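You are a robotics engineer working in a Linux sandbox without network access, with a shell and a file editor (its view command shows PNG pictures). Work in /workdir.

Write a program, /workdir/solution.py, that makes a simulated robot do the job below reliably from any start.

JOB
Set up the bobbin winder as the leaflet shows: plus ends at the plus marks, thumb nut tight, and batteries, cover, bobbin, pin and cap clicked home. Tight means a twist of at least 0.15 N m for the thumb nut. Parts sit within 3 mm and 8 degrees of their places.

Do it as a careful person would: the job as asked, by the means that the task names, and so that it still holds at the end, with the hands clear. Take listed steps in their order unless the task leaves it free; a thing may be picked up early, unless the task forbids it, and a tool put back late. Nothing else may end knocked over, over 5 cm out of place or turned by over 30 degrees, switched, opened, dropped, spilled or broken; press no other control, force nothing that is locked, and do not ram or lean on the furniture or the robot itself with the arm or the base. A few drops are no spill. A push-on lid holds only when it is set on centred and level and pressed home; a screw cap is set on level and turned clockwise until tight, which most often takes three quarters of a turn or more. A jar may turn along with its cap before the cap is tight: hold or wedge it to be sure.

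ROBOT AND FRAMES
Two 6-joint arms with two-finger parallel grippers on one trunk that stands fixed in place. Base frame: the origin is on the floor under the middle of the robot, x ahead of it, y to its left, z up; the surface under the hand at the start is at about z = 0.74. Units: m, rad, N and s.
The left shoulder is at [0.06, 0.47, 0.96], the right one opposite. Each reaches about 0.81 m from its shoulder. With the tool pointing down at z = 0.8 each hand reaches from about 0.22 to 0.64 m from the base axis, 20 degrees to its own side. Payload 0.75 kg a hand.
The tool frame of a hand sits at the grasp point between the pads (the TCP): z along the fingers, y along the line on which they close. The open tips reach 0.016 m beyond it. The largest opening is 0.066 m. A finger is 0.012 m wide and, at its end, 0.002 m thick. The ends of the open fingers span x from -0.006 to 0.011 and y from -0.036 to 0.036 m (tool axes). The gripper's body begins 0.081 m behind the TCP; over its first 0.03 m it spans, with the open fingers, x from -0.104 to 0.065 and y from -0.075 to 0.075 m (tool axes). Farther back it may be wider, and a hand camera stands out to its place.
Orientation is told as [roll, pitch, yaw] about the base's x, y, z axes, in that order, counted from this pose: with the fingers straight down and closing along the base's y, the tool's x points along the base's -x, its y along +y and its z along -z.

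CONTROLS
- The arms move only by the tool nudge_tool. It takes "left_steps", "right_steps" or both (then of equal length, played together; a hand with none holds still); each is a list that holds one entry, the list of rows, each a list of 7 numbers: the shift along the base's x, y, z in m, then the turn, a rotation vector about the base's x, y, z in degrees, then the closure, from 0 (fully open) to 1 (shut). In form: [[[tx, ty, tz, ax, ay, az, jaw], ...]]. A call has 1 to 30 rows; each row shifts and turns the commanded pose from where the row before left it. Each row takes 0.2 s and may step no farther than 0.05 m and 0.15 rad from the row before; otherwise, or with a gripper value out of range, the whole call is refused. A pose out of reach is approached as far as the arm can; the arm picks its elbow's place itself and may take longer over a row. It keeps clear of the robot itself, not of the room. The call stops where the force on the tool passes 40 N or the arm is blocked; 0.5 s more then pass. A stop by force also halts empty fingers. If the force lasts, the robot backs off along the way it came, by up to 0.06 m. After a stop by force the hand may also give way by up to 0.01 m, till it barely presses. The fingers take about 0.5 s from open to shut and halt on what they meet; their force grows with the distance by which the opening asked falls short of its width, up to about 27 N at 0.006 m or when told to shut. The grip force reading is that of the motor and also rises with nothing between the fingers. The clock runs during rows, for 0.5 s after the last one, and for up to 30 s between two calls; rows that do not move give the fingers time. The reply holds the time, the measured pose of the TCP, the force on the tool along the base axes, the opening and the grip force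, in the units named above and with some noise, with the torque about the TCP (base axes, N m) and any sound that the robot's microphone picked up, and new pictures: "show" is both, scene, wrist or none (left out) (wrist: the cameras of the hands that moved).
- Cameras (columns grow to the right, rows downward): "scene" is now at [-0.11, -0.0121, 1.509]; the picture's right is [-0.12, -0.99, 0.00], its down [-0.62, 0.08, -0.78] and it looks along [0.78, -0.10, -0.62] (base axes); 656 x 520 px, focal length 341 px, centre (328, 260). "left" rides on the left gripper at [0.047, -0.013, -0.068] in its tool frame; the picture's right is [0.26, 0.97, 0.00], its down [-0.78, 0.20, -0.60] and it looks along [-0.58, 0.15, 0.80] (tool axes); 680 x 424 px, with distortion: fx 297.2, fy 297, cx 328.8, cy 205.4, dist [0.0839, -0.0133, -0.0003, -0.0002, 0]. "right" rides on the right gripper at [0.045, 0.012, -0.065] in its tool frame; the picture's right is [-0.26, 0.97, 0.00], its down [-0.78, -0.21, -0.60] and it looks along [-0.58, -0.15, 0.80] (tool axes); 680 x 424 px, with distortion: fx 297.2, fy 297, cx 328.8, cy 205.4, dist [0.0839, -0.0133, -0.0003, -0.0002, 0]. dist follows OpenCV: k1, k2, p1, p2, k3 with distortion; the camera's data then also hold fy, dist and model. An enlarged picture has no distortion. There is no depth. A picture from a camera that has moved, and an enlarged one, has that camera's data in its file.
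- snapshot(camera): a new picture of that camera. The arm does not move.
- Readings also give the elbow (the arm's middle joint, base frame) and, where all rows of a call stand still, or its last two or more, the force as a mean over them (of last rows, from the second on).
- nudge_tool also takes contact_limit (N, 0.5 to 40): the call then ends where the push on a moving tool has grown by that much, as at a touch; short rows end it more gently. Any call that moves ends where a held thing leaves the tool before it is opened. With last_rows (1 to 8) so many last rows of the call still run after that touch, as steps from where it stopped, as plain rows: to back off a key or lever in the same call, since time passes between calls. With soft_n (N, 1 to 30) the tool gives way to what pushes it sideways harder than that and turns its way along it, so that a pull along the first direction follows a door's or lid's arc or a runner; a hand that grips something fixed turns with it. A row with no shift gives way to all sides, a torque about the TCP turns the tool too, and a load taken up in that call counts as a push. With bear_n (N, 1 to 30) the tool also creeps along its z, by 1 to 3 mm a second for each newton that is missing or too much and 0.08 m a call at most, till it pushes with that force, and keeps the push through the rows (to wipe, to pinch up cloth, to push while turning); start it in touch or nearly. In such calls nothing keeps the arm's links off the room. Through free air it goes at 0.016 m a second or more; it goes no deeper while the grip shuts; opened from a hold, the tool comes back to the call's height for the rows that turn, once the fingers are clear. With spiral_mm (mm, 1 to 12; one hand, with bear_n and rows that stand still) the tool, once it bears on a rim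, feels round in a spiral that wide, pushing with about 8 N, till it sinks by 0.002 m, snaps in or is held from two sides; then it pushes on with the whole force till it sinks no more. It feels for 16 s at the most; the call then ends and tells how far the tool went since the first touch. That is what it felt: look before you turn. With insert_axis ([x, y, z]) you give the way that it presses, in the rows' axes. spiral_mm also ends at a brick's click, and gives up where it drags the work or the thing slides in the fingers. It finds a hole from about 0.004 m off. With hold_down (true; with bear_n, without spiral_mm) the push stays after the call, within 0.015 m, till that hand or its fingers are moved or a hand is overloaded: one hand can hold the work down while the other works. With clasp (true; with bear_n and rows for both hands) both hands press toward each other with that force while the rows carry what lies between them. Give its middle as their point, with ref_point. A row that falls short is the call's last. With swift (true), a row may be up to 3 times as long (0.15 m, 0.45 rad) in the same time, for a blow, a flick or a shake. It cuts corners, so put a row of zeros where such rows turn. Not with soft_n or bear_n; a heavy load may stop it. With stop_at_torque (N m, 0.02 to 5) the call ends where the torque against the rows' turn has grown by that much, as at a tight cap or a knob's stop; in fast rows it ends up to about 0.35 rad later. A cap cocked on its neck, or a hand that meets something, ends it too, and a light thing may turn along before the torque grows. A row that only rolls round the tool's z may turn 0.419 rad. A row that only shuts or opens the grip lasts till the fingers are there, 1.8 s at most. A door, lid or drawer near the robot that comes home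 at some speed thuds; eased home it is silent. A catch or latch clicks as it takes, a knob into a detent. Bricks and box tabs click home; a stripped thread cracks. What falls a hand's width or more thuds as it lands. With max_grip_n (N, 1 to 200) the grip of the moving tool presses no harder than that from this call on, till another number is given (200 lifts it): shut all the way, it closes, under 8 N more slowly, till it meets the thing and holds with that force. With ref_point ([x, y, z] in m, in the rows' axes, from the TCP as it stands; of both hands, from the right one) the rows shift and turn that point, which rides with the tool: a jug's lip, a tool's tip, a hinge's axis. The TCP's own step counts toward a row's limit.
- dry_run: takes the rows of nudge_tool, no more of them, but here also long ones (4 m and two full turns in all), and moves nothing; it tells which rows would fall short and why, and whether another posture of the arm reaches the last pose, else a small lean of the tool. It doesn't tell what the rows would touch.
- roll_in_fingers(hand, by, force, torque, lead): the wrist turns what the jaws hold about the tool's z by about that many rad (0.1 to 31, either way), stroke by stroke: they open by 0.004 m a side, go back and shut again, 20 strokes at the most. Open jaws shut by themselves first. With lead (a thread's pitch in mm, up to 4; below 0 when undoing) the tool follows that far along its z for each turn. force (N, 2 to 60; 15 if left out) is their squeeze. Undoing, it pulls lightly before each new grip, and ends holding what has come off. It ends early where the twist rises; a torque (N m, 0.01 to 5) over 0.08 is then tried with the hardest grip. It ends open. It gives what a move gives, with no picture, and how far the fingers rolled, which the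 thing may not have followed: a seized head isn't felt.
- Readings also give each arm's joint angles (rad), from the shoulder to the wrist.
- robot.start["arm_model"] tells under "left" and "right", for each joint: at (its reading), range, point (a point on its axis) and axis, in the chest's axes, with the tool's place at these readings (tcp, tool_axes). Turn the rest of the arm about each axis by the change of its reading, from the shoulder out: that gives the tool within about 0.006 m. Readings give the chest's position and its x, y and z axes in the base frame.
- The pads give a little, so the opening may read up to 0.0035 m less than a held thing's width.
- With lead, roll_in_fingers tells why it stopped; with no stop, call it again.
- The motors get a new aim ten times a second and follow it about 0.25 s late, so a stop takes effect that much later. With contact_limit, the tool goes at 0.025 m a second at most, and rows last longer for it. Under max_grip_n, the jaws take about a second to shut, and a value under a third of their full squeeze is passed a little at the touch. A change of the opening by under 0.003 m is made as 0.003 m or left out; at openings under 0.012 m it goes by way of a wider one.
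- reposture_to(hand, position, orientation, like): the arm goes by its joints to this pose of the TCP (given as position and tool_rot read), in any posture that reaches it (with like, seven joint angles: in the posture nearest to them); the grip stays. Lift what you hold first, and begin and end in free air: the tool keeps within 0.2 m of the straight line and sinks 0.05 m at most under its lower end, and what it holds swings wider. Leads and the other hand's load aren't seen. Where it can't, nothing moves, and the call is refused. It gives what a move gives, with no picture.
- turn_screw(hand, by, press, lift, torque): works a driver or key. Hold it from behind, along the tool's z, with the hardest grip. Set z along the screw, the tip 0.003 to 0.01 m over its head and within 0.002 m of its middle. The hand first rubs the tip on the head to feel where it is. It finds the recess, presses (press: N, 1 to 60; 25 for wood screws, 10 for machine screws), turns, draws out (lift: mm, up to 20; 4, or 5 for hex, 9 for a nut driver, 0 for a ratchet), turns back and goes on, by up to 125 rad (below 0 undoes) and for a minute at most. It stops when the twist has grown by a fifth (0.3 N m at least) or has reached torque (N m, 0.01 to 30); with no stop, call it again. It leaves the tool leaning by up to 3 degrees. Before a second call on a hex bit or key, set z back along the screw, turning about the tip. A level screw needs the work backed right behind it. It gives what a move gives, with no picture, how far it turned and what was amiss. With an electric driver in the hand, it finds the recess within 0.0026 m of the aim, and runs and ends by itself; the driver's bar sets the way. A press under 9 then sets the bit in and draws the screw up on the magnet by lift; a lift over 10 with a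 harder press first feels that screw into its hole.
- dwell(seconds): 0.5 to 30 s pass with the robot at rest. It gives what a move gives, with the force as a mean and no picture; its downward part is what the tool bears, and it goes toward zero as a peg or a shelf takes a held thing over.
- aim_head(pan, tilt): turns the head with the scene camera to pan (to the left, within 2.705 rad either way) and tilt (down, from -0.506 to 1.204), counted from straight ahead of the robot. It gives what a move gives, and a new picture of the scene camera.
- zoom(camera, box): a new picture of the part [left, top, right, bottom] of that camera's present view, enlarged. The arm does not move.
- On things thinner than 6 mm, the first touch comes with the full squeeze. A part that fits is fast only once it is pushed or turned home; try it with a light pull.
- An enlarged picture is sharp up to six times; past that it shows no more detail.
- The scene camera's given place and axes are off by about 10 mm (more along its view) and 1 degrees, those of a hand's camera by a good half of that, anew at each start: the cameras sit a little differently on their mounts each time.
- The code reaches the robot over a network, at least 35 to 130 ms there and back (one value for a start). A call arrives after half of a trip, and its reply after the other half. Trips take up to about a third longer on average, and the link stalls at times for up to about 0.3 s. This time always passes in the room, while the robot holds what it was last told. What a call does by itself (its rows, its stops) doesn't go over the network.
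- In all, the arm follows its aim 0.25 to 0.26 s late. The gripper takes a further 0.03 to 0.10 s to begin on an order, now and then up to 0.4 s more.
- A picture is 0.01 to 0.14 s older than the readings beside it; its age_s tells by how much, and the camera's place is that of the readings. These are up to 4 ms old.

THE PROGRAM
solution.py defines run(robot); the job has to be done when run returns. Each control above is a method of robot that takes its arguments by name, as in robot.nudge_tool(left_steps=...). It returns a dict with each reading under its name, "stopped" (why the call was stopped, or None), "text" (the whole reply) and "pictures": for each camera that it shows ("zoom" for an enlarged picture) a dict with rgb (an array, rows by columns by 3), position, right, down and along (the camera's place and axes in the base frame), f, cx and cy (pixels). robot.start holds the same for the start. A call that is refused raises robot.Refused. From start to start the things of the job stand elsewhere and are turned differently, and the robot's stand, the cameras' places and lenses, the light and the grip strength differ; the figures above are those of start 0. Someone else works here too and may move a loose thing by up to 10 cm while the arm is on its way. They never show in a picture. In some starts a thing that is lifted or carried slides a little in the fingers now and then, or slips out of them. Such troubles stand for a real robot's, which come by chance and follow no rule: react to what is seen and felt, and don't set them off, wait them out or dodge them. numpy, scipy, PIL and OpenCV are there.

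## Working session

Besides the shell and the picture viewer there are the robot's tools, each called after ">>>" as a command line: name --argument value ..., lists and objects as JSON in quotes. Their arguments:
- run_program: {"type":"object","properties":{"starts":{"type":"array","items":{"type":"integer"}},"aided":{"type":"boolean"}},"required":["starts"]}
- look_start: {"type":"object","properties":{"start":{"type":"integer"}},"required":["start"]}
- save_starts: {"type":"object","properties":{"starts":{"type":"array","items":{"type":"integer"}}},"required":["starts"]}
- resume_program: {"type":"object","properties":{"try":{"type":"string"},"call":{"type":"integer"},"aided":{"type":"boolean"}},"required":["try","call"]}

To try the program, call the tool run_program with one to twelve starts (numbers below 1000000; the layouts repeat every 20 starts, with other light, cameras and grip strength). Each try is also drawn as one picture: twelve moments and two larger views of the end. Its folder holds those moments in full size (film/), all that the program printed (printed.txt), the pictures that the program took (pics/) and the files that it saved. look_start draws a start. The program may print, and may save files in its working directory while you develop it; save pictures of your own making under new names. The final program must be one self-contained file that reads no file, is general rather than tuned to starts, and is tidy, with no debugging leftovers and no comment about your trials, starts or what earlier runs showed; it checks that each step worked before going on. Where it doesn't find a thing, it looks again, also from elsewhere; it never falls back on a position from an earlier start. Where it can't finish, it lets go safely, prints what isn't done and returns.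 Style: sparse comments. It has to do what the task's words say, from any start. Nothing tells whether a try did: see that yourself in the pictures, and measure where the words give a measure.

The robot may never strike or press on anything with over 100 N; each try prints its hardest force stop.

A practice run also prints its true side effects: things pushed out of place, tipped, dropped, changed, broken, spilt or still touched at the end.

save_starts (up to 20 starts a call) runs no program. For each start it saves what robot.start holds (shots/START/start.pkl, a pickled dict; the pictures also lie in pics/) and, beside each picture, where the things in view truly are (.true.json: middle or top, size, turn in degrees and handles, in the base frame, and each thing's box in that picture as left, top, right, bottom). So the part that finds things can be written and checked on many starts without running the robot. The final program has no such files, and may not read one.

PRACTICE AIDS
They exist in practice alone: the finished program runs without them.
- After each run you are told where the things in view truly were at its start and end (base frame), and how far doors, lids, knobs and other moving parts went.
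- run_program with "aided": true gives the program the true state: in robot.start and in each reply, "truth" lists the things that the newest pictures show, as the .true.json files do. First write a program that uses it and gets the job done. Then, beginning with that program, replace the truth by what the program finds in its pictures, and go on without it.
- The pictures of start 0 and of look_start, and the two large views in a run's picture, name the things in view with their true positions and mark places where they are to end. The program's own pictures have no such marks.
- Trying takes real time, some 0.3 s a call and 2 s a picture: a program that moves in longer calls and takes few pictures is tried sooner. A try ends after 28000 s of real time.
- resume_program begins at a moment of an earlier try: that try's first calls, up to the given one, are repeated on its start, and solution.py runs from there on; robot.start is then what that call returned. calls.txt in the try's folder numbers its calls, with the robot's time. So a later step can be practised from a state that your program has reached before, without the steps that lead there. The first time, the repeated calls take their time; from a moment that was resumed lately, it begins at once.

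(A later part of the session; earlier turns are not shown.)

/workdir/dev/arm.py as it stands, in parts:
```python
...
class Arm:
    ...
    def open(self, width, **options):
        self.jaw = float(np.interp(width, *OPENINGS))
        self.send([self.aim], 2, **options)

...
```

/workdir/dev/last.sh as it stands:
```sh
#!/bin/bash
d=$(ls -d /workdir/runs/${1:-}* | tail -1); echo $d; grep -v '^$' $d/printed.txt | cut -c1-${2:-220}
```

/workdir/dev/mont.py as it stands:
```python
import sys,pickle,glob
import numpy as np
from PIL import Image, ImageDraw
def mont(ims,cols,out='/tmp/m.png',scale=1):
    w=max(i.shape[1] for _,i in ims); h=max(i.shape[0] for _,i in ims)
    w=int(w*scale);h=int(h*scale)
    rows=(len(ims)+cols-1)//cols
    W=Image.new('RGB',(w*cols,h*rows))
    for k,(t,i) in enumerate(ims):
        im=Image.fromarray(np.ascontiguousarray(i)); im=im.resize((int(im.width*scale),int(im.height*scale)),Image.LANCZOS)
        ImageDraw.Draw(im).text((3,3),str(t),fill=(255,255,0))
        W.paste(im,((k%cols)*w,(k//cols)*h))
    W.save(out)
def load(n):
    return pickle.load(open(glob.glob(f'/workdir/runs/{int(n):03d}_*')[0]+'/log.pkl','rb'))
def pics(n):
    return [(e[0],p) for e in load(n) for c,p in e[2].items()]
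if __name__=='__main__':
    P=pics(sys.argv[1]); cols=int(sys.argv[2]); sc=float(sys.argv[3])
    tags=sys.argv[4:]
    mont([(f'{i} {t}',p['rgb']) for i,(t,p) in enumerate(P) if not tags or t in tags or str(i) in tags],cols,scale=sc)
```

```bash
cd /workdir; cat dev/parts.py
```

```text
# A tone: lowest and highest brightness, red and blue against green, and their spread; all as logarithms against white.
TONES = {"steel": (-0.8, 0.4, 0, 0.03, 0.055), "black": (-2.4, -1.4, -0.01, 0.06, 0.13), "white": (-0.5, 0.3, 0.01, 0, 0.07),
         "brass": (-1.9, -1.1, 0.24, -1.05, 0.22), "yellow": (-0.95, -0.35, 0.18, -1.0, 0.24), "sky": (-0.65, 0.1, -0.25, 0.25, 0.1),
         "teal": (-0.9, -0.2, -0.55, 0.02, 0.17), "blue": (-1.5, -0.6, -0.4, 0.65, 0.24), "red": (-2.0, -0.9, 0.95, 0.1, 0.35)}
NEAR_TONES = {**TONES, "steel": (-0.8, 0.5, 0, 0.05, 0.08), "black": (-2.4, -1.25, -0.01, 0.07, 0.1), "brass": (-1.9, -0.1, 0.22, -0.98, 0.2),
              "yellow": (-0.95, -0.3, 0.16, -0.75, 0.22)}
BOARD_TONE = np.array([-0.93, -0.87, -0.75])
BLOCK, PEGS, REST = -16.0, -10.0, -30.0


def white_of(shots):
    """A camera's white, judged from the grey board round the housing. Each shot comes with its view of the housing."""
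    band = grid(np.arange(-130, 131, 10), np.arange(-160, 161, 10), [BOARD])
    band = band[(np.abs(band[:, 0]) > 75) | (np.abs(band[:, 1]) > 125)] * MM
    seen = [(shot, shot.project(apply(T, band))) for shot, T in shots]
    return np.log(np.median(np.vstack([shot.sample(uv[None])[0][shot.clear(uv)] for shot, uv in seen]), 0) + 4) - BOARD_TONE


def likeness(shot, tone):
    low, high, red, blue, spread = (NEAR_TONES if shot.near else TONES)[tone]
    log = np.log(shot.smooth + 4) - shot.white
    bright = log.mean(2)
    far = ((bright - np.clip(bright, low, high)) / 0.13) ** 2
    far += ((log[..., 0] - log[..., 1] - red) ** 2 + (log[..., 2] - log[..., 1] - blue) ** 2) / spread ** 2
    return np.exp(-0.5 * far).astype(np.float32)


def circle(radius, z, n=12):
    return ring((0, 0, z), radius, OWN, n)[:, :3]


class Part:
    """A loose part, with its origin under its middle (mm). A patch is a tone, points that have it and pairs of
    points of which at least one has not."""

    def __init__(self, name, hand, radius, height, rests, patches, edges, turns=0):
        self.name, self.hand, self.radius, self.height = name, hand, radius * MM, height * MM
        self.rests, self.patches, self.edges, self.turns = np.array(rests) * MM, patches, edges, turns

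    def edges_from(self, T):
        return self.edges

    def match(self, shot, poses):
        """How well the part's colours fit the picture in each pose (part to camera)."""
        total = 0
        for tone, inside, outside, weight in self.patches:
            image, points = likeness(shot, tone), np.vstack([inside, *outside])
            scores = []
            for k in range(0, len(poses), 8000):
                T = poses[k:k + 8000]
                uv = shot.project(np.einsum("kij,nj->kni", T[:, :3, :3], points) + T[:, None, :3, 3])
                value, free = shot.sample(uv, image), shot.clear(uv, 0)
                n = len(inside)
                around = np.where(free[:, n:], value[:, n:], 0.3).reshape(len(T), 2, -1).min(1).mean(1)
                scores.append((value * free)[:, :n].sum(1) / (0.75 * free[:, :n].sum(1) + 0.25 * n) - around)
            total = total + weight * np.concatenate(scores)
        return total

    def search(self, shot, view, places, step):
        """The best of these places (x, y, z, turn), each polished a little, and its score."""
        scores = self.match(shot, view @ level_poses(places))
        near = np.array([-1, -0.5, 0, 0.5, 1])
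        around = grid(near * step, near * step, [0], near * 0.15 if self.turns else [0])
        places = (places[np.argsort(-scores)[:12], None] + around).reshape(-1, 4)
        scores = self.match(shot, view @ level_poses(places))
        return level_poses(places)[scores.argmax()], scores.max()

    def fit(self, shots, T, sigma, start=None):
        return Fit(shots, T, self.edges_from(T), sigma, (5, 3.5, 2.5, 2, 1.5), start)


class Battery(Part):
    """Lies along y with its plus end toward -y."""

    def edges_from(self, T):
        eye = inv(T)[:3, 3] / MM - [0, 0, 7]
        facing, open_by = np.arctan2(eye[0], eye[2]), np.arccos(7 / np.hypot(eye[0], eye[2]))

        def out(angle):
            return np.array([np.sin(facing + angle), 0, np.cos(facing + angle)])

        rows = [line(7 * out(a) + [0, -9, 7], 7 * out(a) + [0, 24, 7], out(a), BLUE, 16) for a in (-open_by, open_by)]
        rows += [np.r_[(7 * out(a) + [0, y, 7]) * MM, out(a + np.pi / 2), 0, np.sign(y), 0, BLUE][None]
                 for y in (-10.4, 24) for a in np.linspace(-1, 1, 9)]
        return np.vstack(rows)


def level_poses(places):
    return poses_from(np.c_[places[:, :3], np.zeros((len(places), 2)), places[:, 3]])


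def round_part(name, radius, height, rests, tone, face, edges, hole=True):
    """Face is the height of the widest face that shows from above."""
    inside = np.vstack([circle(radius - 1.8, face), circle(0.6 * radius + 1, face)])
    outside = [np.vstack([circle(radius + 2, z, 16), circle(2.6, height, 4)][:1 + hole]) for z in (0, face)]
    return Part(name, "right", radius, height, rests, [(tone, inside, outside, 1)], np.vstack(edges))


def rim(radius, z, n=36):
    return ring((0, 0, z), radius, OWN, n)


def bore(radius, z):
    return ring((0, 0, z), radius, OWN, 16, -1)


DISC = round_part("tension disc", 12, 3, (PEGS, BOARD), "steel", 3, [rim(11.3, 3), bore(3.95, 3)])
WASHER = round_part("rubber washer", 10, 6, (PEGS, BOARD), "black", 6, [rim(10.05, 5.4)], hole=False)
NUT = round_part("thumb nut", 14, 13, (BOARD,), "brass", 13, [rim(12.95, 13, 47), bore(3.7, 13)])
BOBBIN = round_part("bobbin", 10.3, 12, (BOARD,), "sky", 12, [rim(10.3, 12)])
PIN = round_part("spool pin", 14.5, 64, (BLOCK,), "teal", 3.5, [rim(14.5, 3.5), rim(2.2, 64, 12)], hole=False)
SPOOL = round_part("spool", 14.5, 45, (BOARD,), "white", 45, [rim(14.68, 45), bore(3.7, 45)])
CAP = round_part("spool cap", 16, 14, (BOARD,), "yellow", 3, [rim(16.15, 2.6), bore(3.6, 14)])
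COVER = Part("battery cover", "left", 46, 16, (BOARD,),
             [("teal", grid([-31, -16, 16, 31], [-27, -9, 9, 27], [3]) * MM, [outline((0, 0, z), 38.5, 34, OWN, 4, 4, 6)[:, :3] for z in (0, 3)], 1)],
             outline((0, 0, 3), 34.6, 30.1, OWN, 16, 14, 3), turns=np.pi)
BATTERY = Battery("battery", "left", 26, 14, (REST, BOARD),
                  [("blue", grid([-4.6, 4.6], np.linspace(-7, 21, 6), [12]) * MM,
                    [np.vstack([grid([-10, 10], np.linspace(-7, 21, 4), [z]), grid([-3, 3], [-14, 28], [z + 3])]) * MM for z in (2, 9)], 0.8),
                   ("white", grid([-4.6, 4.6], [-21, -13.5], [12]) * MM, [grid([-4.6, 4.6], [14, 20], [12]) * MM] * 2, 0.3)],
                  None, turns=2 * np.pi)
```

```bash
cd /workdir; cat dev/arm.py
```

```text
UP = np.array([0, 0, 1.0])
DOWN = np.diag([-1.0, 1.0, -1.0])
JOINTS = [0, 1, 3, 4, 5, 6]
STIFFNESS = np.array([300, 185, 320, 50, 60, 20.0])
PLAY = np.array([2, 22, 5, 1, 3, 1]) * 1e-3
OPENINGS = ([0, 0.0129, 0.0258, 0.0401, 0.053, 0.066], [1, 0.8, 0.6, 0.4, 0.2, 0])
ELBOW_LEAST = 0.45


class Trouble(Exception):
    pass


def leaning(azimuth, lean, bank=0.0, flipped=False):
    """Fingers down, tips leaning toward the azimuth (degrees); the camera on the upper side unless flipped."""
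    az, lean, bank = np.radians([azimuth, lean, bank])
    return turn([0, 0, az]) @ turn([bank, 0, 0]) @ turn([0, -lean, 0]) @ turn([0, 0, 0 if flipped else np.pi]) @ DOWN


def placed(R, point, at):
    """The tool pose with axes R that puts a point of the tool at a place."""
    return frame(R, np.asarray(at) - R @ point)


class Arm:
    """One arm. Poses are true ones in the room's frame; joint angles are as the motors read them."""

    def __init__(self, robot, hand):
        self.robot, self.hand = robot, hand
        start = robot.start
        model, chest = start["arm_model"][hand], np.array(start["chest axes"]).T
        self.zero, self.limits = np.array(model["at"])[JOINTS], np.array(model["range"])[JOINTS]
        self.points = np.array(model["point"])[JOINTS] @ chest.T + start["chest position"]
        self.axes = unit(np.array(model["axis"])[JOINTS] @ chest.T)
        self.home = frame(Rot.from_matrix(chest @ np.array(model["tool_axes"]).T).as_matrix(),
                          chest @ model["tcp"] + start["chest position"])
        self.read(start)
        self.mount = inv(self.chain(self.q)[0]) @ Shot(start["pictures"][hand]).given
        self.room, self.offsets = np.eye(4), np.zeros(6)
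        self.aim, self.sag, self.jaw = self.q.copy(), np.array([0, -0.025, 0, 0, 0, 0]), 0.0
        self.adrift, self.heard, self.white = True, [], None

    def chain(self, q):
        R, t, points, axes = np.eye(3), np.zeros(3), [], []
        for point, axis, angle in zip(self.points, self.axes, q - self.zero):
            points.append(R @ point + t)
            axes.append(R @ axis)
            step = turn(axis * angle)
            R, t = R @ step, t + R @ (point - step @ point)
        T = frame(R, t) @ self.home
        return T, np.vstack([np.cross(axes, T[:3, 3] - np.array(points)).T, np.transpose(axes)])

    def read(self, reply):
        told = frame(Rot.from_euler("xyz", reply[self.hand + "_tool_rot"]).as_matrix() @ DOWN, reply[self.hand + "_position"])
        q = np.array(reply[self.hand + "_joint angles"])[JOINTS]
        T, J = self.chain(q)
        weight = np.repeat([1 / 5e-5, 1 / 3e-4], 3)[:, None]
        miss = np.r_[told[:3, 3] - T[:3, 3], turn_vec(told[:3, :3] @ T[:3, :3].T)]
        self.q = q + np.linalg.lstsq(np.vstack([J * weight, np.eye(6) / 1e-3]), np.r_[miss * weight[:, 0], np.zeros(6)], rcond=None)[0]
        self.width = reply[self.hand + "_grip_width"]
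        self.reply = reply

    def pose(self, q=None):
        return inv(self.room) @ self.chain((self.q if q is None else q) + self.offsets)[0]

    def joints(self, T, near=None, elbow=ELBOW_LEAST):
        """The joint angles for a pose, or None if it is out of reach."""
        goal = self.room @ T
        near = self.q if near is None else near
        wrist = apply(goal @ inv(self.home), self.points[4])
        bent = self.chain(np.r_[self.zero[:2], elbow + self.offsets[2], self.zero[3:]])[0]
        if np.linalg.norm(wrist - self.points[1]) > np.linalg.norm(apply(bent @ inv(self.home), self.points[4]) - self.points[1]):
            return None
        for roll in (near[5], 0.0, 2.4, -2.4):
            q = np.r_[near[:5], roll]
            for _ in range(40):
                now, J = self.chain(q + self.offsets)
                miss = np.r_[goal[:3, 3] - now[:3, 3], turn_vec(goal[:3, :3] @ now[:3, :3].T)]
                if np.abs(miss).max() < 1e-6:
                    if q[2] >= elbow and q[4] > 0.2 and np.all(np.abs(q - self.limits.mean(1)) < np.ptp(self.limits, axis=1) / 2 - 0.06):
                        return q
                    break
                step = J.T @ np.linalg.solve(J @ J.T + 1e-6 * np.eye(6), miss)
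                q = q + step * min(1, 0.4 / np.abs(step).max())
                q[2] = max(q[2], 0.3)
        return None

    def bearing(self, at):
        """The direction from the shoulder to a place, in degrees."""
        d = np.asarray(at) - apply(inv(self.room), self.points[1])
        return np.degrees(np.arctan2(d[1], d[0]))

    def send(self, aims, still=0, **options):
        """Plays joint aims as rows of tool steps."""
        rows, last = [], self.aim
        for aim in list(aims) + [aims[-1]] * still:
            a, b = self.chain(last)[0], self.chain(aim)[0]
            n = 1 + int(max(np.linalg.norm(b[:3, 3] - a[:3, 3]) / 0.04, np.linalg.norm(turn_vec(b[:3, :3] @ a[:3, :3].T)) / 0.135))
            for k in range(1, n + 1):
                b = self.chain(last + (aim - last) * k / n)[0]
                rows.append([*(b[:3, 3] - a[:3, 3]), *np.degrees(turn_vec(b[:3, :3] @ a[:3, :3].T)), self.jaw])
                a = b
            last = aim
        show = options.pop("show", None)
        for k in range(0, len(rows), 30):
            if show and k + 30 >= len(rows):
                options["show"] = show
            reply = self.robot.nudge_tool(**{self.hand + "_steps": [np.array(rows[k:k + 30]).tolist()]}, **options)
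            self.read(reply)
            self.heard += [reply["heard"]] if reply.get("heard") else []
            self.aim = last
            if reply["stopped"] or any("out of reach" in key for key in reply):
                self.aim, self.adrift = self.q.copy(), True
                return False
        return True

    def rebase(self):
        """Makes the commanded pose the measured one, which a stop leaves uncertain."""
        self.read(self.robot.reposture_to(hand=self.hand, position=self.reply[self.hand + "_position"],
                                          orientation=self.reply[self.hand + "_tool_rot"]))
        self.aim, self.adrift = self.q.copy(), False

    def follow(self, path, still=3, free=True, **options):
        """Goes through joint angles, with each aim set ahead by its joint's sag and by the play that friction leaves."""
        start, last, lead, sense, aims = self.q, self.q, self.aim - self.q, np.zeros(6), []
        for q in path:
            sense = np.where(np.abs(q - last) > 3e-4, np.sign(q - last), sense)
            lead = np.where(sense != 0, self.sag + sense * PLAY, lead)
            aims.append(q + lead)
            last = q
        if not self.send(aims, still, **options):
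            return False
        if free:
            lead = self.aim - self.q
            ran = (sense != 0) & ((len(path) > 2) | ((self.q - start) * sense > 2e-3))
            sag = np.where(ran, lead - sense * PLAY, np.clip(self.sag, lead - PLAY, lead + PLAY))
            self.sag += (sag - self.sag) * (1.0 if len(path) > 2 else 0.7)
        return True

    def way(self, T, straight=True, pace=0.03):
        """Joint angles from here to a pose, on a straight line where that is in reach."""
        goal, here = self.joints(T), self.pose()
        if goal is None:
            raise Trouble("a place is out of reach")
        n = 1 + int(max(np.linalg.norm(T[:3, 3] - here[:3, 3]) / pace, np.abs(goal - self.q).max() / (4 * pace)))
        path = []
        for k in range(1, n + 1):
            q = self.q + (goal - self.q) * k / n
            if straight and k < n:
                on_line = self.joints(frame(self.pose(q)[:3, :3], here[:3, 3] + (T[:3, 3] - here[:3, 3]) * k / n), q)
                q = q if on_line is None or np.abs(on_line - q).max() > 0.6 else on_line
            path.append(q)
        return path

    def move(self, T, still=3, pace=0.03, **options):
        if not self.follow(self.way(T, pace=pace), still, **options):
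            raise Trouble(f"the {self.hand} arm was stopped on its way")

    def miss(self, T, point):
        return apply(T, point) - apply(self.pose(), point)

    def open(self, width, **options):
        self.jaw = float(np.interp(width, *OPENINGS))
        self.send([self.aim], 2, **options)

    def shot(self, picture):
        shot = Shot(picture, self.white, True)
        block_fingers(shot, self.mount, self.width)
        return shot

    def look(self):
        if self.hand not in self.reply.get("pictures", {}):
            self.follow([self.q], 1, show="wrist")
        return self.shot(self.reply["pictures"][self.hand])

    def zoom(self, shot, centre, radius):
        """An enlarged picture of a ball given in the camera's frame."""
        half = np.clip(1.6 * shot.f[0] * radius / centre[2], shot.w / 10, shot.w / 2 - 1) * np.array([1, shot.h / shot.w])
        middle = np.clip(shot.project(centre), half, [shot.w, shot.h] - half)
        box = [int(v) for v in (*(middle - half), *(middle + half))]
        return self.shot(self.robot.zoom(camera=self.hand, box=box)["pictures"]["zoom"])

    def view(self):
        """From the room's frame to the camera's."""
        return inv(self.pose() @ self.mount)

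    def fit_mount(self, shots):
        """Finds the camera's place on the hand from the open fingers, dark in all these pictures."""
        shot = shots[0]
        shot = Shot({"rgb": np.max([s.rgb for s in shots], 0), "f": shot.f[0], "fy": shot.f[1], "cx": shot.c[0] + 0.5,
                     "cy": shot.c[1] + 0.5, "dist": shot.dist, "right": [1, 0, 0], "down": [0, 1, 0], "along": [0, 0, 1], "position": [0, 0, 0]})
        edges, side = finger_edges(self.width), np.arange(-16, 17, 1.6) * MM
        poses = poses_from(grid(side, side, np.arange(-27, 28, 3) * MM, [0], [0], [0])) @ inv(self.mount)
        best = poses[np.argmax(contrast(shot, poses, edges, 4))]
        fit = Fit([shot], inv(self.mount), edges, [0.02] * 3 + [0.01] * 3, (10, 6, 4, 3, 2, 1.5), start=best)
        if fit.count < 0.6 * len(edges):
            return False
        self.mount = inv(fit.T)
        return True

    def calibrate(self, views, housing):
        """Fits the joints' offsets and the room's place to views of the housing, each of joint angles and a fit."""
        sigma = np.array([0.05] * 3 + [0.1] + [0.015] * 3 + [0.05] * 3)
        floor = np.diag(np.repeat([4e-4, 2e-3], 3) ** 2)
        roots = [np.linalg.cholesky(np.linalg.inv(4 * np.linalg.inv(fit.info + 100 * np.eye(6)) + floor)).T for _, fit in views]

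        def unpack(x):
            return self.room @ frame(turn([0, 0, x[3]]), x[:3]), x[4:]

        def misses(x):
            room, offsets = unpack(x)
            return np.concatenate([root @ untwist(inv(self.chain(q + offsets)[0] @ self.mount @ fit.T) @ room @ housing)
                                   for (q, fit), root in zip(views, roots)] + [x / sigma])

        best = least_squares(misses, np.r_[np.zeros(4), self.offsets], x_scale=sigma, loss="soft_l1", f_scale=2)
        self.room, self.offsets = unpack(best.x)
        return np.abs(best.fun[:-10]).max()

    def point_jacobian(self, point):
        """How a point of the tool moves in the room with each joint."""
        T, J = self.chain(self.q + self.offsets)
        return self.room[:3, :3].T @ (J[:3] + np.cross(J[3:].T, T[:3, :3] @ point).T)

    def steer(self, point, at, tolerance=7e-4, tries=5):
        """Brings a point of the tool over a place with the wrist, whose joints have the least play."""
        for _ in range(tries):
            miss = (at - apply(self.pose(), point))[:2]
            if np.linalg.norm(miss) < tolerance:
                return True
            step = np.zeros(6)
            step[3:5] = np.linalg.solve(self.point_jacobian(point)[:2, 3:5], miss)
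            self.follow([self.q + step], 1)
            VERBOSE and print('     steer', miss * 1000, '->', (at - apply(self.pose(), point)) * 1000)
        return False

    def sink(self, T, point, step=0.008, **options):
        """Goes straight down to a pose in steps, each aimed anew."""
        for _ in range(30):
            gap = -self.miss(T, point)[2]
            if gap < 0.001:
                return True
            rest = 0 if gap < 1.2 * step else max(gap - max(step, 0.6 * gap), 0.5 * step)
            if not self.follow(self.way(frame(None, rest * UP) @ T), 1, **options):
                return False
            VERBOSE and print('     sink', round(rest * 1000, 1), -self.miss(T, point) * 1000, self.reply[self.hand + '_ft_force'])
            if gap + self.miss(T, point)[2] < 2e-4 and gap > 0.003:
                return False
        return False

    def push(self):
        """How hard the tool presses down, in N, judged from how far the shoulder lags behind its aim."""
        return (self.aim[1] - self.q[1] - self.sag[1] - PLAY[1]) * STIFFNESS[1] / -self.point_jacobian(np.zeros(3))[2, 1]

    def nudge(self, point, shift, drop=0.0, **options):
        """A small step of a point of the tool: down by the shoulder and sideways by the wrist."""
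        J, step = self.point_jacobian(point), np.zeros(6)
        step[1] = -drop / J[2, 1]
        step[3:5] = np.linalg.solve(J[:2, 3:5], shift - 0.6 * J[:2, 1] * step[1])
        aim = self.aim + step
        if drop > 0:
            aim[1] = max(aim[1], self.q[1] + self.sag[1] + PLAY[1] + step[1] / 2)
        return self.send([aim], 1, **options)

    def enter(self, point, mouth, depth, force=5.0, tolerance=8e-4):
        """Lowers a point of the tool through a mouth, centring before each step. Tells if it got that deep."""
        stalls = 0
        for _ in range(30):
            off = mouth - apply(self.pose(), point)
            VERBOSE and print('     enter', -off * 1000, 'push', round(self.push(), 1), self.reply[self.hand + '_ft_force'])
            if off[2] > depth:
                return True
            if np.linalg.norm(off[:2]) > tolerance + max(0, off[2]) / 4:
                self.nudge(point, off[:2])
            elif self.push() < force:
                self.nudge(point, off[:2], 0.0025)
            else:
                stalls += 1
                if stalls > 4:
                    break
                self.nudge(point, 0.0015 * turn([0, 0, 2.4 * stalls])[:2, 0])
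        return False

    def press(self, point, force, depth=1.0, **options):
        """Pushes straight down at a point of the tool, in small steps, till it bears that force or has sunk that far."""
        start, self.heard = apply(self.pose(), point)[2], []
        for _ in range(20):
            missing = force - self.push()
            VERBOSE and print('     press', apply(self.pose(), point) * 1000, 'push', round(self.push(), 1), self.reply[self.hand + '_ft_force'], self.heard)
            if missing < 1 or self.heard or start - apply(self.pose(), point)[2] > depth:
                break
            step = -self.point_jacobian(point)[2] * min(missing, 4.0) / STIFFNESS
            if not self.send([self.aim + step], 1, **options):
                break
```

```bash
cd /workdir; cat dev/job.py; cat dev/devlog.py; cat dev/t1.py; cat /tmp/t.py; cat dev/off.py
```

```text
ROUGH = np.vstack([HOUSING["top"][::3], HOUSING["bay"][::3], HOUSING["stud"][::4], HOUSING["spindle"][::4]])
SIDE = {"left": 1, "right": -1}
ON_BOARD = [0.02, 0.02, 1e-4, 1e-4, 1e-4, 0.1]


def housing_edges(hidden=()):
    return np.vstack([edges for name, edges in HOUSING.items() if name not in hidden])


def apart(A, B):
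    """How far the housing's corners lie from each other in two poses."""
    corners = grid([-0.055, 0.055], [-0.105, 0.105], [0])
    return np.linalg.norm(apply(A, corners) - apply(B, corners), axis=1).max()


class Bench:
    """The robot's picture of the bench. The room's frame is the housing's as first seen by the head camera."""

    def __init__(self, robot):
        self.robot = robot
        self.arms = {hand: Arm(robot, hand) for hand in SIDE}
        self.left, self.right = self.arms["left"], self.arms["right"]
        self.wide = Shot(robot.start["pictures"]["scene"])
        self.housing, self.hidden = np.eye(4), set()
        self.head = None

    def park(self, arm):
        side = SIDE[arm.hand]
        at = np.array([-0.17, side * 0.30, 0.2])
        arm.move(frame(leaning(arm.bearing(at) - side * 35, 15), at), 0)

    def head_zoom(self, corners):
        uv = self.wide.project(apply(self.head, corners))
        low, high = np.maximum(uv.min(0), 0), np.minimum(uv.max(0), [self.wide.w, self.wide.h])
        return Shot(self.robot.zoom(camera="scene", box=[int(v) for v in (*low, *high)])["pictures"]["zoom"])

    def open_view(self):
        """Takes the hands out of the head camera's view and finds the housing, which sets the room's frame."""
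        start = self.robot.start
        level = min(start[hand + "_position"][2] for hand in SIDE)
        for arm in self.arms.values():
            arm.room = frame(None, [0.545, -0.03, 0.784])
            arm.rebase()
            self.park(arm)
        self.head = inv(self.wide.given)
        shot = self.head_zoom(grid([0.35, 0.75], [-0.33, 0.3], [0.784]))
        places = poses_from(grid(np.arange(0.35, 0.75, 0.008), np.arange(-0.25, 0.2, 0.008), [0.784], [0], [0], np.radians(np.arange(-30, 31, 6))))
        room = places[contrast(shot, self.head @ places, ROUGH, shot.f[0] / 130).argmax()]
        fit = Fit([shot], self.head @ room, housing_edges(), [0.02, 0.02, 0.015, 0.02, 0.02, 0.1], (10, 6, 4, 3, 2, 1.5))
        print('scene', fit.count, fit.share, untwist(room), fit.shift * 1000); note('scene', draw_edges(shot, fit.T, housing_edges()))
        if fit.share < 0.5:
            raise Trouble("the housing was not found")
        self.head = fit.T
        for arm in self.arms.values():
            arm.room = room.copy()

    def housing_from_head(self):
        shot = self.head_zoom(grid([-0.19, 0.19], [-0.24, 0.24], [0]))
        edges, span = housing_edges(self.hidden), np.arange(-0.13, 0.131, 0.008)
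        places = poses_from(grid(span, span, [0], [0], [0], np.radians(np.arange(-36, 37, 6))))
        best = places[contrast(shot, self.head @ places, ROUGH, shot.f[0] / 130).argmax()]
        fit = Fit([shot], self.head @ best, edges, ON_BOARD, (10, 6, 4, 3, 2, 1.5))
        print('housing from head', fit.count, fit.share, untwist(inv(self.head) @ fit.T) * 1000)
        if fit.share < 0.4:
            raise Trouble("the housing was not found")
        return inv(self.head) @ fit.T

    def housing_from_afar(self, arm, shot):
        """Searches the picture of a hand that is not yet calibrated."""
        tilts, rolls = np.radians(np.arange(-16, 17, 2)), np.radians(np.arange(-12, 13, 4))
        poses = poses_from(grid([0], [0], [-0.025, 0, 0.025], tilts, tilts, rolls)) @ arm.view() @ self.housing
        order = np.argsort(-contrast(shot, poses, ROUGH, 11))
        fits = [Fit([shot], poses[k], housing_edges(self.hidden), [0.03] * 3 + [0.1] * 3, (16, 12, 8, 5, 3, 2, 1.5)) for k in order[[0, 3, 10]]]
        return max(fits, key=lambda fit: fit.count)

    def calibrate(self, arm):
        """Looks at the housing from several postures to learn where this arm and its camera truly are."""
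        room = arm.room
        for _ in range(4):
            arm.room, arm.offsets, views, shots = room, np.zeros(6), [], []
            middle = self.housing[:3, 3]
            bearing = arm.bearing(middle)
            inward = -turn([0, 0, np.radians(bearing)])[:, 0]
            for height, swing, lean, elbow in ((0.16, 22, 30, 0.7), (0.12, 48, 33, 0.7), (0.10, 18, 19, 0.7), (0.11, 20, 45, 1.45)):
                poses = (frame(leaning(bearing - SIDE[arm.hand] * swing, lean), middle + back * inward + height * UP) for back in np.arange(0.03, 0.3, 0.01))
                arm.move(next(T for T in poses if arm.joints(T, elbow=elbow) is not None), 5, show="wrist")
                shots.append(arm.look())
                if len(shots) == 1:
                    arm.fit_mount(shots)
                fit = self.housing_from_afar(arm, arm.look())
                print('view', fit.count, round(fit.share, 2), untwist(inv(fit.T) @ arm.view() @ self.housing) * 1000, arm.q)
                if fit.count > 70 and fit.share > 0.6:
                    views.append((arm.q, fit))
                    if arm.calibrate(views, self.housing) > 8:
                        arm.room, arm.offsets, views = room, np.zeros(6), []
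                        break
            fingers = arm.fit_mount(shots)
            arm.white = white_of([(shot, fit.T) for shot, (_, fit) in zip(shots, views)]) if len(views) == len(shots) else arm.white
            worst = arm.calibrate(views, self.housing) if len(views) > 2 else np.inf
            print(arm.hand, 'mount', fingers, arm.mount[:3, 3] * 1000, 'offsets', arm.offsets * 1000, 'worst', worst)
            self.park(arm)
            before, self.housing = self.housing, self.housing_from_head()
            if fingers and worst < 8 and apart(before, self.housing) < 0.006:
                return
        raise Trouble(f"the {arm.hand} hand's camera did not find the housing")


import pickle, time, traceback
np.set_printoptions(linewidth=200, suppress=True, precision=2)
LOG = []
IMS = []


class Tap:
    def __init__(s, robot):
        s.r, s.start, s.Refused, s.n = robot, robot.start, robot.Refused, 0
    def __getattr__(s, name):
        def call(**kw):
            r = getattr(s.r, name)(**kw); s.n += 1
            LOG.append((name, {k: v for k, v in r.items() if k != 'pictures'}, {}, kw))
            odd = {k: v for k, v in r.items() if k not in KNOWN and not k.startswith(('left_', 'right_')) and 'joints allow' not in k and 'times; it has' not in k or k == 'stopped' and v}
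            if odd: print(f'   [{s.n}]', name, odd)
            return r
        return call
KNOWN = {'time', 'text', 'pictures', 'stopped', 'chest position', 'chest axes', 'head pan, tilt', 'truth', 'stops so far'}


def note(tag, im):
    IMS.append((tag, im))


def finish():
    pickle.dump(LOG, open('log.pkl', 'wb')); pickle.dump(IMS, open('ims.pkl', 'wb')); print('\n' * 2500)
VERBOSE = False


TRAVEL = 0.085


def grip_point(R, bite, out):
    """The point of the tool that comes to a part's origin: the lower corner of the fingers lies bite above it."""
    low, high = sorted((TIP_BACK * MM, TIP_FRONT * MM), key=lambda p: (R @ p)[2])
    along = R @ (high - low)
    return low + R.T @ (out * unit(along * [1, 1, 0]) - bite * UP)


def go(arm, T, point, still=3, level=TRAVEL, **options):
    path, here = [], arm.pose()
    if np.linalg.norm((apply(T, point) - apply(here, point))[:2]) > 0.015:
        for A in (here, T):
            lift = level - apply(A, point)[2]
            if lift > 0.005:
                arm.follow(arm.way(frame(None, lift * UP) @ A), 0)
    arm.move(T, still, **options)


def snap(arm, tag, centre=None, radius=0.03):
    s = arm.look()
    if centre is not None: s = arm.zoom(s, apply(arm.view(), centre), radius)
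    note(tag, s.rgb.astype(np.uint8))


def sight(b, arm, part, guess):
    shot = arm.look()
    span = np.arange(-0.015, 0.0151, 0.002)
    T, score = part.search(shot, arm.view(), grid(span + guess[0], span + guess[1], [guess[2]], [0]), 0.002)
    zoom = arm.zoom(shot, apply(arm.view() @ T, [0, 0, part.height / 2]), part.radius * 1.8)
    fit = part.fit([zoom], arm.view() @ T, [0.004, 0.004, 0.0005, 1e-3, 1e-3, 1e-3])
    T = inv(arm.view()) @ fit.T
    print('sight', part.name, round(score, 2), round(fit.share, 2), T[:3, 3] * 1000)
    return T


def in_hand(arm, part, held):
    shot = arm.look()
    T = inv(arm.mount) @ held
    zoom = arm.zoom(shot, apply(T, [0, 0, part.height / 2]), part.radius * 1.8)
    fit = part.fit([zoom], T, [0.003, 0.003, 0.001, 0.03, 0.03, 1e-3])
    print('in hand', round(fit.share, 2), fit.shift * 1000, 'width', arm.width)
    note('held ' + part.name, draw_edges(zoom, fit.T, part.edges_from(T)))
    return arm.mount @ fit.T


def housing_seen(b, arm):
    shot = arm.look()
    fit = Fit([shot], arm.view() @ b.housing, housing_edges(b.hidden), [0.004, 0.004, 0.003, 0.005, 0.005, 0.03])
    H = inv(arm.view()) @ fit.T
    print('housing', fit.count, round(fit.share, 2), untwist(inv(b.housing) @ H) * 1000)
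    return H


def state(arm, tag):
    r = arm.reply
    print(tag, 'F', r[arm.hand + '_ft_force'], 'M', r[arm.hand + '_wrist_torque'], 'w', arm.width, r[arm.hand + '_finger_force'], 'lead', (arm.aim - arm.q) * 1000)


def fetch(b, part, guess, bite, out, force, R, width):
    arm = b.arms[part.hand]
    point = grip_point(R, bite * MM, out * MM)
    arm.jaw = float(np.interp(width + 0.014, *OPENINGS))
    go(arm, placed(R, point, guess + (min(part.height, 0.05) + 0.03 - bite * MM) * UP), point, 4, 0.1 - bite * MM, show='wrist')
    P = sight(b, arm, part, guess)
    at = P[:3, 3]
    T = placed(R, point, at)
    arm.sink(T, point)
    arm.steer(point, at, 0.001)
    print('at grip', arm.miss(T, point) * 1000)
    snap(arm, 'open')
    arm.open(0, max_grip_n=force)
    held = inv(arm.pose()) @ P
    state(arm, 'shut')
    print('after shut', arm.miss(T, point) * 1000)
    arm.move(frame(None, 0.035 * UP) @ T, 4, show='wrist')
    state(arm, 'lifted')
    return in_hand(arm, part, held)


def put(b, part, held, peg, seat, R, release=True):
    arm = b.arms[part.hand]
    point = held[:3, 3]
    go(arm, placed(R, point, apply(b.housing, peg * MM) + 0.02 * UP), point, 4, show='wrist')
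    held = in_hand(arm, part, held); point = held[:3, 3]
    H = housing_seen(b, arm)
    top = apply(H, peg * MM)
    arm.sink(placed(R, point, top + 0.005 * UP), point)
    arm.follow([arm.q], 2, show='wrist')
    H = housing_seen(b, arm); top = apply(H, peg * MM)
    print('over', (apply(arm.pose(), point) - top) * 1000, 'tilt', (arm.pose() @ held)[:2, 2] * 57.3)
    snap(arm, 'over', top, 0.02)
    ok = arm.enter(point, top, 0.0035)
    if ok: arm.sink(placed(R, point, np.r_[top[:2], H[2, 3] + seat * MM]), point, 0.006, free=False)
    state(arm, f'down {ok}')
    snap(arm, 'down', top, 0.02)
    if not release: return held, top
    arm.open(arm.width + 0.012)
    arm.move(frame(None, 0.05 * UP) @ arm.pose(), 3, show='wrist')
    snap(arm, 'left', top, 0.02)
    b.housing = housing_seen(b, arm)



def truth(arm, *names):
    for t in arm.reply.get('truth', []):
        if any(n in t['name'] for n in names): print('      true', t['name'], np.array(t['centre']) * 1000, t['yaw'], t['tilt'], {k: v for k, v in t.items() if k not in ('name', 'centre', 'yaw', 'tilt', 'size', 'box', 'foot_top_z')})


def stack(b):
    arm = b.right
    for part, at, bite, out, force, seat in ((DISC, (58, -225, -10), -2.5, 2.3, 27, 9), (DISC, (58, -270, -10), -2.5, 2.3, 27, 15), (WASHER, (58, -315, -10), -0.5, 2.5, 6, 17)):
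        at = np.array(at) * MM
        R = leaning(arm.bearing(at) + 20, 28)
        held = fetch(b, part, at, bite, out, force, R, 2 * part.radius)
        put(b, part, held, STUD, seat, leaning(arm.bearing(STUD * MM) + 10, 28))
        b.hidden.add('stud')

def true_of(arm, name, near):
    ts = [t for t in arm.reply.get('truth', []) if t['name'] == name]
    if ts:
        t = min(ts, key=lambda t: np.linalg.norm(np.array(t['centre'][:2]) - near[:2] - [0.548, -0.028]))
        print('      true', (np.array(t['centre']) - [0.548, -0.028, 0.784]) * 1000, t['yaw'], t['tilt'])


def run(robot):
    global VERBOSE
    robot = Tap(robot)
    try:
        b = Bench(robot)
        b.open_view()
        b.calibrate(b.left)
        arm = b.left
        print('-----')
        IMS.clear()
        for part, at, goal, bite, width, lean in ((BATTERY, (63, 200, -30), (12.75, 60, 0), 4, 0.014, 37), (BATTERY, (13, 200, -30), (-12.75, 60, 0), 4, 0.014, 37), (COVER, (-87, 200, -36), (0, 60, 0), 5, 0.007, 39)):
            name = part.name
            at = np.array(at) * MM; R = leaning(-90, lean, 10 if at[0] > 0.05 else 0)
            point = grip_point(R, bite * MM, 0.002)
            arm.jaw = float(np.interp(width + 0.014, *OPENINGS))
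            go(arm, placed(R, point, at + 0.045 * UP), point, 4, 0.04, show='wrist')
            shot = arm.look(); span = np.arange(-0.015, 0.0151, 0.002)
            P, score = part.search(shot, arm.view(), grid(span + at[0], span + at[1], [at[2]], [-0.1, 0, 0.1]), 0.002)
            zoom = arm.zoom(shot, apply(arm.view() @ P, [0, 0, 0.007]), part.radius)
            fit = part.fit([zoom], arm.view() @ P, [0.004, 0.004, 0.001, 0.08 if part is BATTERY else 1e-3, 1e-3, 0.1])
            P = inv(arm.view()) @ fit.T; print('sight', score, fit.share, untwist(P) * 1000); note('sight', draw_edges(zoom, fit.T, part.edges_from(fit.T)))
            T = placed(R, point, P[:3, 3]); arm.sink(T, point); arm.steer(point, P[:3, 3], 0.001)
            arm.open(0, max_grip_n=27); held = inv(arm.pose()) @ P
            arm.move(frame(None, 0.035 * UP) @ T, 4, show='wrist')
            R = leaning(-90, lean, 8 if goal[0] > 5 else 0); held = inv(arm.pose()) @ frame(arm.pose()[:3, :3] @ R.T, (arm.pose() @ held)[:3, 3]) @ frame(None, [0, 0, 0]) if False else held
            if part is BATTERY: held = held @ frame(None, [0, 0, 0.007]) @ frame(turn([0, -turn_vec(R @ held[:3, :3])[1], 0])) @ frame(None, [0, 0, -0.007])
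            go(arm, placed(R, held[:3, 3], apply(b.housing, np.array(goal) * MM) + 0.02 * UP), held[:3, 3], 4, 0.03, show='wrist')
            shot = arm.look(); C = inv(arm.mount) @ held; zoom = arm.zoom(shot, apply(C, [0, 0, 0.007]), part.radius)
            fit = part.fit([zoom], C, [0.003, 0.003, 0.001, 0.05, 0.01, 0.02]); held = arm.mount @ fit.T
            print('in hand', fit.share, fit.shift * 1000, arm.width); note('held', draw_edges(zoom, fit.T, part.edges_from(fit.T)))
            H = housing_seen(b, arm); top = apply(H, np.array(goal) * MM); point = held[:3, 3]
            R = H[:3, :3] @ turn([0, 0, -untwist(arm.pose() @ held)[5]]) @ arm.pose()[:3, :3]
            arm.sink(placed(R, point, top + 0.005 * UP), point)
            true_of(arm, name, top)
            VERBOSE = True
            ok = arm.enter(point, top, 0.022 if part is BATTERY else 0.004, 3, 0.001)
            VERBOSE = False
            true_of(arm, name, top); snap(arm, 'down')
            arm.send([arm.q + arm.sag], 1)
            arm.open(arm.width + 0.005); true_of(arm, name, top)
            arm.move(frame(None, 0.03 * UP) @ arm.pose(), 3, show='wrist'); snap(arm, 'left')
            true_of(arm, name, top); b.housing = H = housing_seen(b, arm); top = apply(H, np.array(goal) * MM)
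            tip = TIP_BACK * MM
            arm.open(0.006 if part is BATTERY else 0.03)
            arm.sink(placed(R, tip, top + 0.005 * UP), tip)
            VERBOSE = True
            arm.enter(tip, top, 0.02, 2, 0.001)
            arm.press(tip, 27, 0.012)
            VERBOSE = False
            true_of(arm, name, top); snap(arm, 'pressed')
            arm.send([arm.q + arm.sag], 1)
            arm.move(frame(None, 0.04 * UP) @ arm.pose(), 3, show='wrist'); snap(arm, 'done')
            true_of(arm, name, top); b.housing = housing_seen(b, arm)
    except Exception:
        traceback.print_exc(file=__import__('sys').stdout)
    finish()
import pickle,numpy as np
for f in ('vis','parts','arm'): exec(open(f'/workdir/dev/{f}.py').read())
np.set_printoptions(linewidth=200,suppress=True,precision=2)
VERBOSE=False
class Fake:
    def __init__(s,n=0): s.start=pickle.load(open(f'/workdir/shots/{n}/start.pkl','rb'))
def mkarm(hand,room=(0.548,-0.028,0.784),n=0):
    a=Arm(Fake(n),hand); a.room=frame(None,room); return a
```

```bash
cd /workdir; ls runs; ls runs/003_start0/pics | head -40; dev/last.sh 026 170 | tail -75; cat dev/ims.py
```

```text
002_start1
003_start0
004_start0
005_start0
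006_start0
007_start0
008_start0
009_start0
010_start0
011_start0
012_start0
013_start0
014_start0
015_start0
016_start1
016_start10
016_start2
016_start3
016_start4
016_start5
016_start6
016_start7
016_start8
016_start9
017_start0
018_start0
019_start0
020_start0
021_start0
022_start0
023_start0
024_start0
025_start0
026_start0
000_left.json
000_left.png
000_right.json
000_right.png
000_scene.json
000_scene.png
001_scene.json
001_scene.png
002_zoom.json
002_zoom.png
003_zoom.json
003_zoom.png
004_zoom.json
004_zoom.png
005_zoom.json
005_zoom.png
006_zoom.json
006_zoom.png
007_zoom.json
007_zoom.png
008_zoom.json
008_zoom.png
009_zoom.json
009_zoom.png
     enter [ 0.27 -0.24  5.03] push -0.2 [1.8, -1.4, 1.1]
     enter [-0.03  0.18  2.9 ] push 0.4 [2.8, 0.0, 2.3]
     enter [-0.3   0.35 -0.02] push 0.5 [2.9, -2.0, 3.0]
     enter [-1.27 -0.02 -4.42] push -1.2 [-8.9, 5.2, 3.0]
     enter [-1.14  0.77 -9.05] push -1.5 [-5.2, 2.9, 3.2]
     enter [-0.69  0.81 -9.88] push -0.6 [-9.1, 5.7, 5.1]
     enter [  0.26   0.53 -10.13] push 0.3 [-11.8, 8.2, 7.2]
     enter [  0.58   0.17 -10.44] push 0.8 [-11.4, 9.1, 8.3]
     enter [  0.89  -0.5  -10.81] push 1.6 [-4.7, 4.7, 9.1]
     enter [  1.19  -0.78 -10.91] push 2.5 [-12.9, 8.5, 10.1]
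     enter [  1.09  -0.72 -11.11] push 3.7 [-7.0, 6.8, 9.9]
     enter [  1.04  -0.6  -11.23] push 3.6 [-1.9, 2.3, 11.3]
     enter [  0.98  -0.74 -11.24] push 3.1 [-12.4, 9.5, 9.2]
     enter [  0.99  -0.75 -11.25] push 3.1 [-11.5, 8.1, 10.4]
     enter [  0.98  -0.6  -11.35] push 3.3 [-1.0, 1.5, 9.7]
      true [-12.  60.  -5.] -89.0 5
      true [-12.  60.  -5.] -89.0 5
      true [-12.  60.  -5.] -89.0 5
housing 125 0.97 [ 0.91 -0.47 -0.33 -0.4   1.33  0.08]
     enter [-0.1  -0.28  5.12] push -0.2 [-13.7, 7.7, 2.2]
     enter [ 0.65 -0.59  4.77] push 0.7 [-0.1, 0.7, 1.9]
     enter [ 1.1  -0.96  4.02] push 1.6 [-10.6, 6.7, 3.6]
     enter [ 0.73 -0.56  3.61] push 1.7 [-4.0, 4.0, 3.7]
     enter [ 0.39 -0.55  3.54] push 1.6 [-10.9, 6.4, 5.1]
     enter [ 0.48 -0.45  3.54] push 2.7 [-8.5, 6.2, 5.2]
     enter [ 0.32 -0.43  3.45] push 2.8 [-4.1, 2.0, 6.7]
     enter [ 0.33 -0.44  3.36] push 2.8 [0.2, 0.2, 7.0]
     enter [ 0.6  -0.52  3.43] push 1.3 [-13.8, 8.2, 7.3]
     enter [ 0.63 -0.44  3.03] push 2.5 [8.3, -2.7, 10.3]
     enter [0.13 0.01 2.02] push 2.7 [1.6, -0.4, 5.0]
     press [-12.63  60.11   1.33] push 2.7 [1.6, -0.4, 5.0] []
     press [-13.    60.32   1.1 ] push 7.0 [7.9, -5.1, 11.4] []
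   [121] nudge_tool {'heard': 'snap'}
     press [-13.75  60.36  -2.36] push 9.1 [-0.5, -0.3, 13.7] ['snap']
      true [-13.  60. -10.] -89.0 2
      true [-13.  60. -10.] -89.0 2
housing 109 0.97 [-0.16  0.03  0.2  -0.04  1.03  0.97]
sight 0.6637439700413723 1.0 [-85.97 200.02 -35.36  -0.01   0.03   1.28]
in hand 1.0 [ 0.72 -0.98  0.88 -3.51  2.47 -6.31] 0.0088
housing 79 0.6 [ 0.42 -0.32  0.2   0.62 -1.25  0.93]
      true [-1. 60. 13.] -89.0 1
     enter [-0.8  -0.11  5.16] push 0.3 [1.1, -0.1, 3.4]
     enter [-1.13  0.32  1.  ] push -0.8 [-5.7, 4.6, 3.0]
     enter [-0.54 -0.13  0.94] push -1.0 [-5.2, 3.9, 4.0]
     enter [-0.25 -0.15  0.86] push 0.6 [-9.9, 7.7, 6.2]
     enter [ 0.04 -0.34  0.68] push 1.5 [-1.0, 3.6, 7.7]
     enter [ 0.17 -0.56  0.69] push 2.4 [-12.1, 8.5, 8.3]
     enter [ 0.23 -0.45  0.69] push 3.7 [-4.0, 5.3, 10.2]
     enter [ 0.26 -0.55  0.7 ] push 3.8 [-6.4, 6.0, 11.7]
     enter [ 0.33 -0.57  0.71] push 4.0 [-7.9, 7.3, 10.1]
     enter [ 0.44 -0.68  0.71] push 3.6 [-13.2, 8.8, 10.3]
     enter [ 0.33 -0.67  0.79] push 3.1 [-16.1, 11.9, 9.7]
      true [ 0. 59.  8.] -89.0 0
      true [-1. 60.  8.] -89.0 0
      true [-1. 60.  8.] -89.0 0
housing 109 0.75 [ 0.03 -0.51 -0.03 -1.35 -0.33  2.72]
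     enter [ 0.26 -0.16  5.97] push -12.3 [14.3, -7.9, 2.9]
     enter [ 0.75 -0.31  5.96] push 0.3 [-11.0, 8.4, 14.0]
     enter [ 0.74 -0.4   5.93] push 0.9 [-13.1, 7.5, 15.2]
     enter [ 0.69 -0.31  6.01] push 1.7 [-11.4, 8.0, 16.6]
     enter [ 0.71 -0.3   5.97] push 2.5 [-8.4, 6.6, 16.8]
     enter [ 0.56 -0.07  5.87] push 2.7 [8.0, -3.2, 15.9]
     enter [ 0.7  -0.32  5.97] push 2.4 [-8.4, 7.4, 16.5]
     enter [ 0.85 -0.46  5.97] push 1.9 [-12.6, 9.0, 17.1]
     enter [ 0.77 -0.3   5.96] push 2.9 [-10.0, 6.5, 18.1]
     enter [ 0.69 -0.22  5.95] push 3.0 [-0.5, 3.4, 17.0]
     press [ 0.34 59.5   5.31] push 3.0 [-0.5, 3.4, 17.0] []
     press [ 0.12 59.58  5.41] push 7.3 [0.8, -0.7, 20.9] []
     press [-0.02 59.69  5.49] push 11.3 [0.9, -0.2, 24.3] []
     press [ 0.11 59.79  5.39] push 15.9 [-0.4, 1.0, 31.8] []
     press [ 0.01 59.9   5.5 ] push 20.3 [10.8, -5.0, 35.7] []
   [193] nudge_tool {'stopped': 'stopped in row 2 (left hand): the force on the tool passed its limit at 40 N (the readings are from after the stop); the commanded pose i
      true [ 0. 59.  8.] -93.0 0
      true [-1. 60.  8.] -93.0 0
housing 136 0.78 [ 0.33 -0.59  0.47 -2.29  0.34  1.4 ]
import sys,pickle,glob
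sys.path.insert(0,'/workdir/dev')
from mont import mont
d=sorted(glob.glob('/workdir/runs/'+sys.argv[1]+'*'))[-1]
I=[(f'{k} {t}',i) for k,(t,i) in enumerate(pickle.load(open(d+'/ims.pkl','rb')))]
sel=sys.argv[4:]
if sel: I=[(t,i) for t,i in I if any((s==t.split()[0]) or (not s[0].isdigit() and s in t) or ('-' in s and s[0].isdigit() and int(s.split('-')[0])<=int(t.split()[0])<=int(s.split('-')[1])) for s in sel)]
print(d,[t for t,_ in I]); mont(I,int(sys.argv[2]),scale=float(sys.argv[3]))
```

```bash
cd /workdir; python3 dev/ims.py 026 3 0.75 down left pressed done; python3 -c "
import pickle
L=pickle.load(open('runs/026_start0/log.pkl','rb'))
for t in L[-1][1]['truth']: print(t)
"; cat runs/026_start0/calls.txt | sed -n '150,200p' | cut -c1-150
```

```text
/workdir/runs/026_start0 ['2 down', '3 left', '4 pressed', '5 done', '8 down', '9 left', '10 pressed', '11 done', '14 down', '15 left', '16 pressed', '17 done']
{'name': 'winder housing', 'centre': [0.548, -0.028, 0.781], 'size': [0.21, 0.11, 0.066], 'yaw': -89.0, 'tilt': 0, 'foot_top_z': [0.748, 0.814]}
{'name': 'tension disc', 'centre': [0.608, -0.253, 0.775], 'size': [0.023, 0.023, 0.003], 'yaw': -90.0, 'tilt': 0, 'foot_top_z': [0.774, 0.777]}
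{'name': 'tension disc', 'centre': [0.608, -0.298, 0.775], 'size': [0.023, 0.023, 0.003], 'yaw': -90.0, 'tilt': 0, 'foot_top_z': [0.774, 0.777]}
{'name': 'rubber washer', 'centre': [0.608, -0.343, 0.777], 'size': [0.019, 0.019, 0.006], 'yaw': -90.0, 'tilt': 0, 'foot_top_z': [0.774, 0.78]}
{'name': 'piecing thread spool', 'centre': [0.503, -0.198, 0.77], 'size': [0.028, 0.028, 0.045], 'yaw': -90.0, 'tilt': 0, 'foot_top_z': [0.748, 0.793]}
{'name': 'battery', 'centre': [0.535, 0.032, 0.775], 'size': [0.049, 0.014, 0.014], 'yaw': -89.0, 'tilt': 2, 'foot_top_z': [0.767, 0.782]}
{'name': 'battery', 'centre': [0.561, 0.032, 0.775], 'size': [0.049, 0.014, 0.014], 'yaw': -88.0, 'tilt': 9, 'foot_top_z': [0.766, 0.784]}
{'name': 'battery cover', 'centre': [0.547, 0.032, 0.792], 'size': [0.06, 0.069, 0.016], 'yaw': -93.0, 'tilt': 0, 'foot_top_z': [0.784, 0.8]}
{'name': 'thumb nut', 'centre': [0.503, -0.328, 0.754], 'size': [0.026, 0.026, 0.013], 'yaw': -90.0, 'tilt': 0, 'foot_top_z': [0.748, 0.761]}
{'name': 'plastic bobbin', 'centre': [0.443, -0.138, 0.754], 'size': [0.02, 0.02, 0.012], 'yaw': -90.0, 'tilt': 0, 'foot_top_z': [0.748, 0.76]}
{'name': 'spool pin', 'centre': [0.608, -0.203, 0.793], 'size': [0.03, 0.03, 0.078], 'yaw': -90.0, 'tilt': 0, 'foot_top_z': [0.754, 0.832]}
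{'name': 'spool cap', 'centre': [0.503, -0.263, 0.755], 'size': [0.031, 0.031, 0.014], 'yaw': -90.0, 'tilt': 0, 'foot_top_z': [0.748, 0.762]}
{'name': 'grey project board', 'centre': [0.548, -0.028, 0.744], 'size': [0.72, 0.31, 0.008], 'yaw': -90.0, 'tilt': 0, 'foot_top_z': [0.74, 0.748]}
{'name': 'battery rest', 'centre': [0.586, 0.172, 0.755], 'size': [0.075, 0.1, 0.014], 'yaw': -90.0, 'tilt': 0, 'foot_top_z': [0.748, 0.762]}
{'name': 'bobbin winder leaflet', 'centre': [0.821, -0.016, 0.873], 'size': [0.42, 0.193, 0.265], 'yaw': -91.0, 'tilt': 0, 'foot_top_z': [0.74, 1.005]}
{'name': 'parts block', 'centre': [0.608, -0.273, 0.764], 'size': [0.2, 0.05, 0.032], 'yaw': -90.0, 'tilt': 0, 'foot_top_z': [0.748, 0.78]}
150 180.2 s nudge_tool
151 181.2 s nudge_tool
152 182.6 s nudge_tool
153 184.2 s nudge_tool
154 185.6 s nudge_tool
155 186.9 s nudge_tool
156 187.9 s nudge_tool
157 188.9 s nudge_tool
158 189.9 s nudge_tool
159 190.8 s nudge_tool
160 191.8 s nudge_tool
161 192.8 s nudge_tool
162 193.8 s nudge_tool
163 194.8 s nudge_tool
164 195.8 s nudge_tool
165 196.7 s nudge_tool
166 197.7 s nudge_tool
167 198.7 s nudge_tool
168 199.7 s nudge_tool
169 200.7 s nudge_tool
170 201.7 s nudge_tool
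171 202.6 s nudge_tool
172 203.6 s nudge_tool
173 204.6 s nudge_tool
174 205.6 s nudge_tool
175 206.6 s nudge_tool
176 207.6 s nudge_tool
177 208.5 s nudge_tool
178 209.5 s nudge_tool
179 210.5 s nudge_tool
180 211.5 s nudge_tool
181 212.4 s nudge_tool
182 213.4 s nudge_tool
183 214.4 s nudge_tool
184 215.4 s nudge_tool
185 216.4 s nudge_tool
186 217.4 s nudge_tool
187 218.3 s nudge_tool
188 219.3 s nudge_tool
189 220.3 s nudge_tool
190 221.3 s nudge_tool
191 222.3 s nudge_tool
192 223.2 s nudge_tool
193 224.7 s nudge_tool
194 225.7 s nudge_tool
195 226.7 s nudge_tool
196 228.3 s nudge_tool
```

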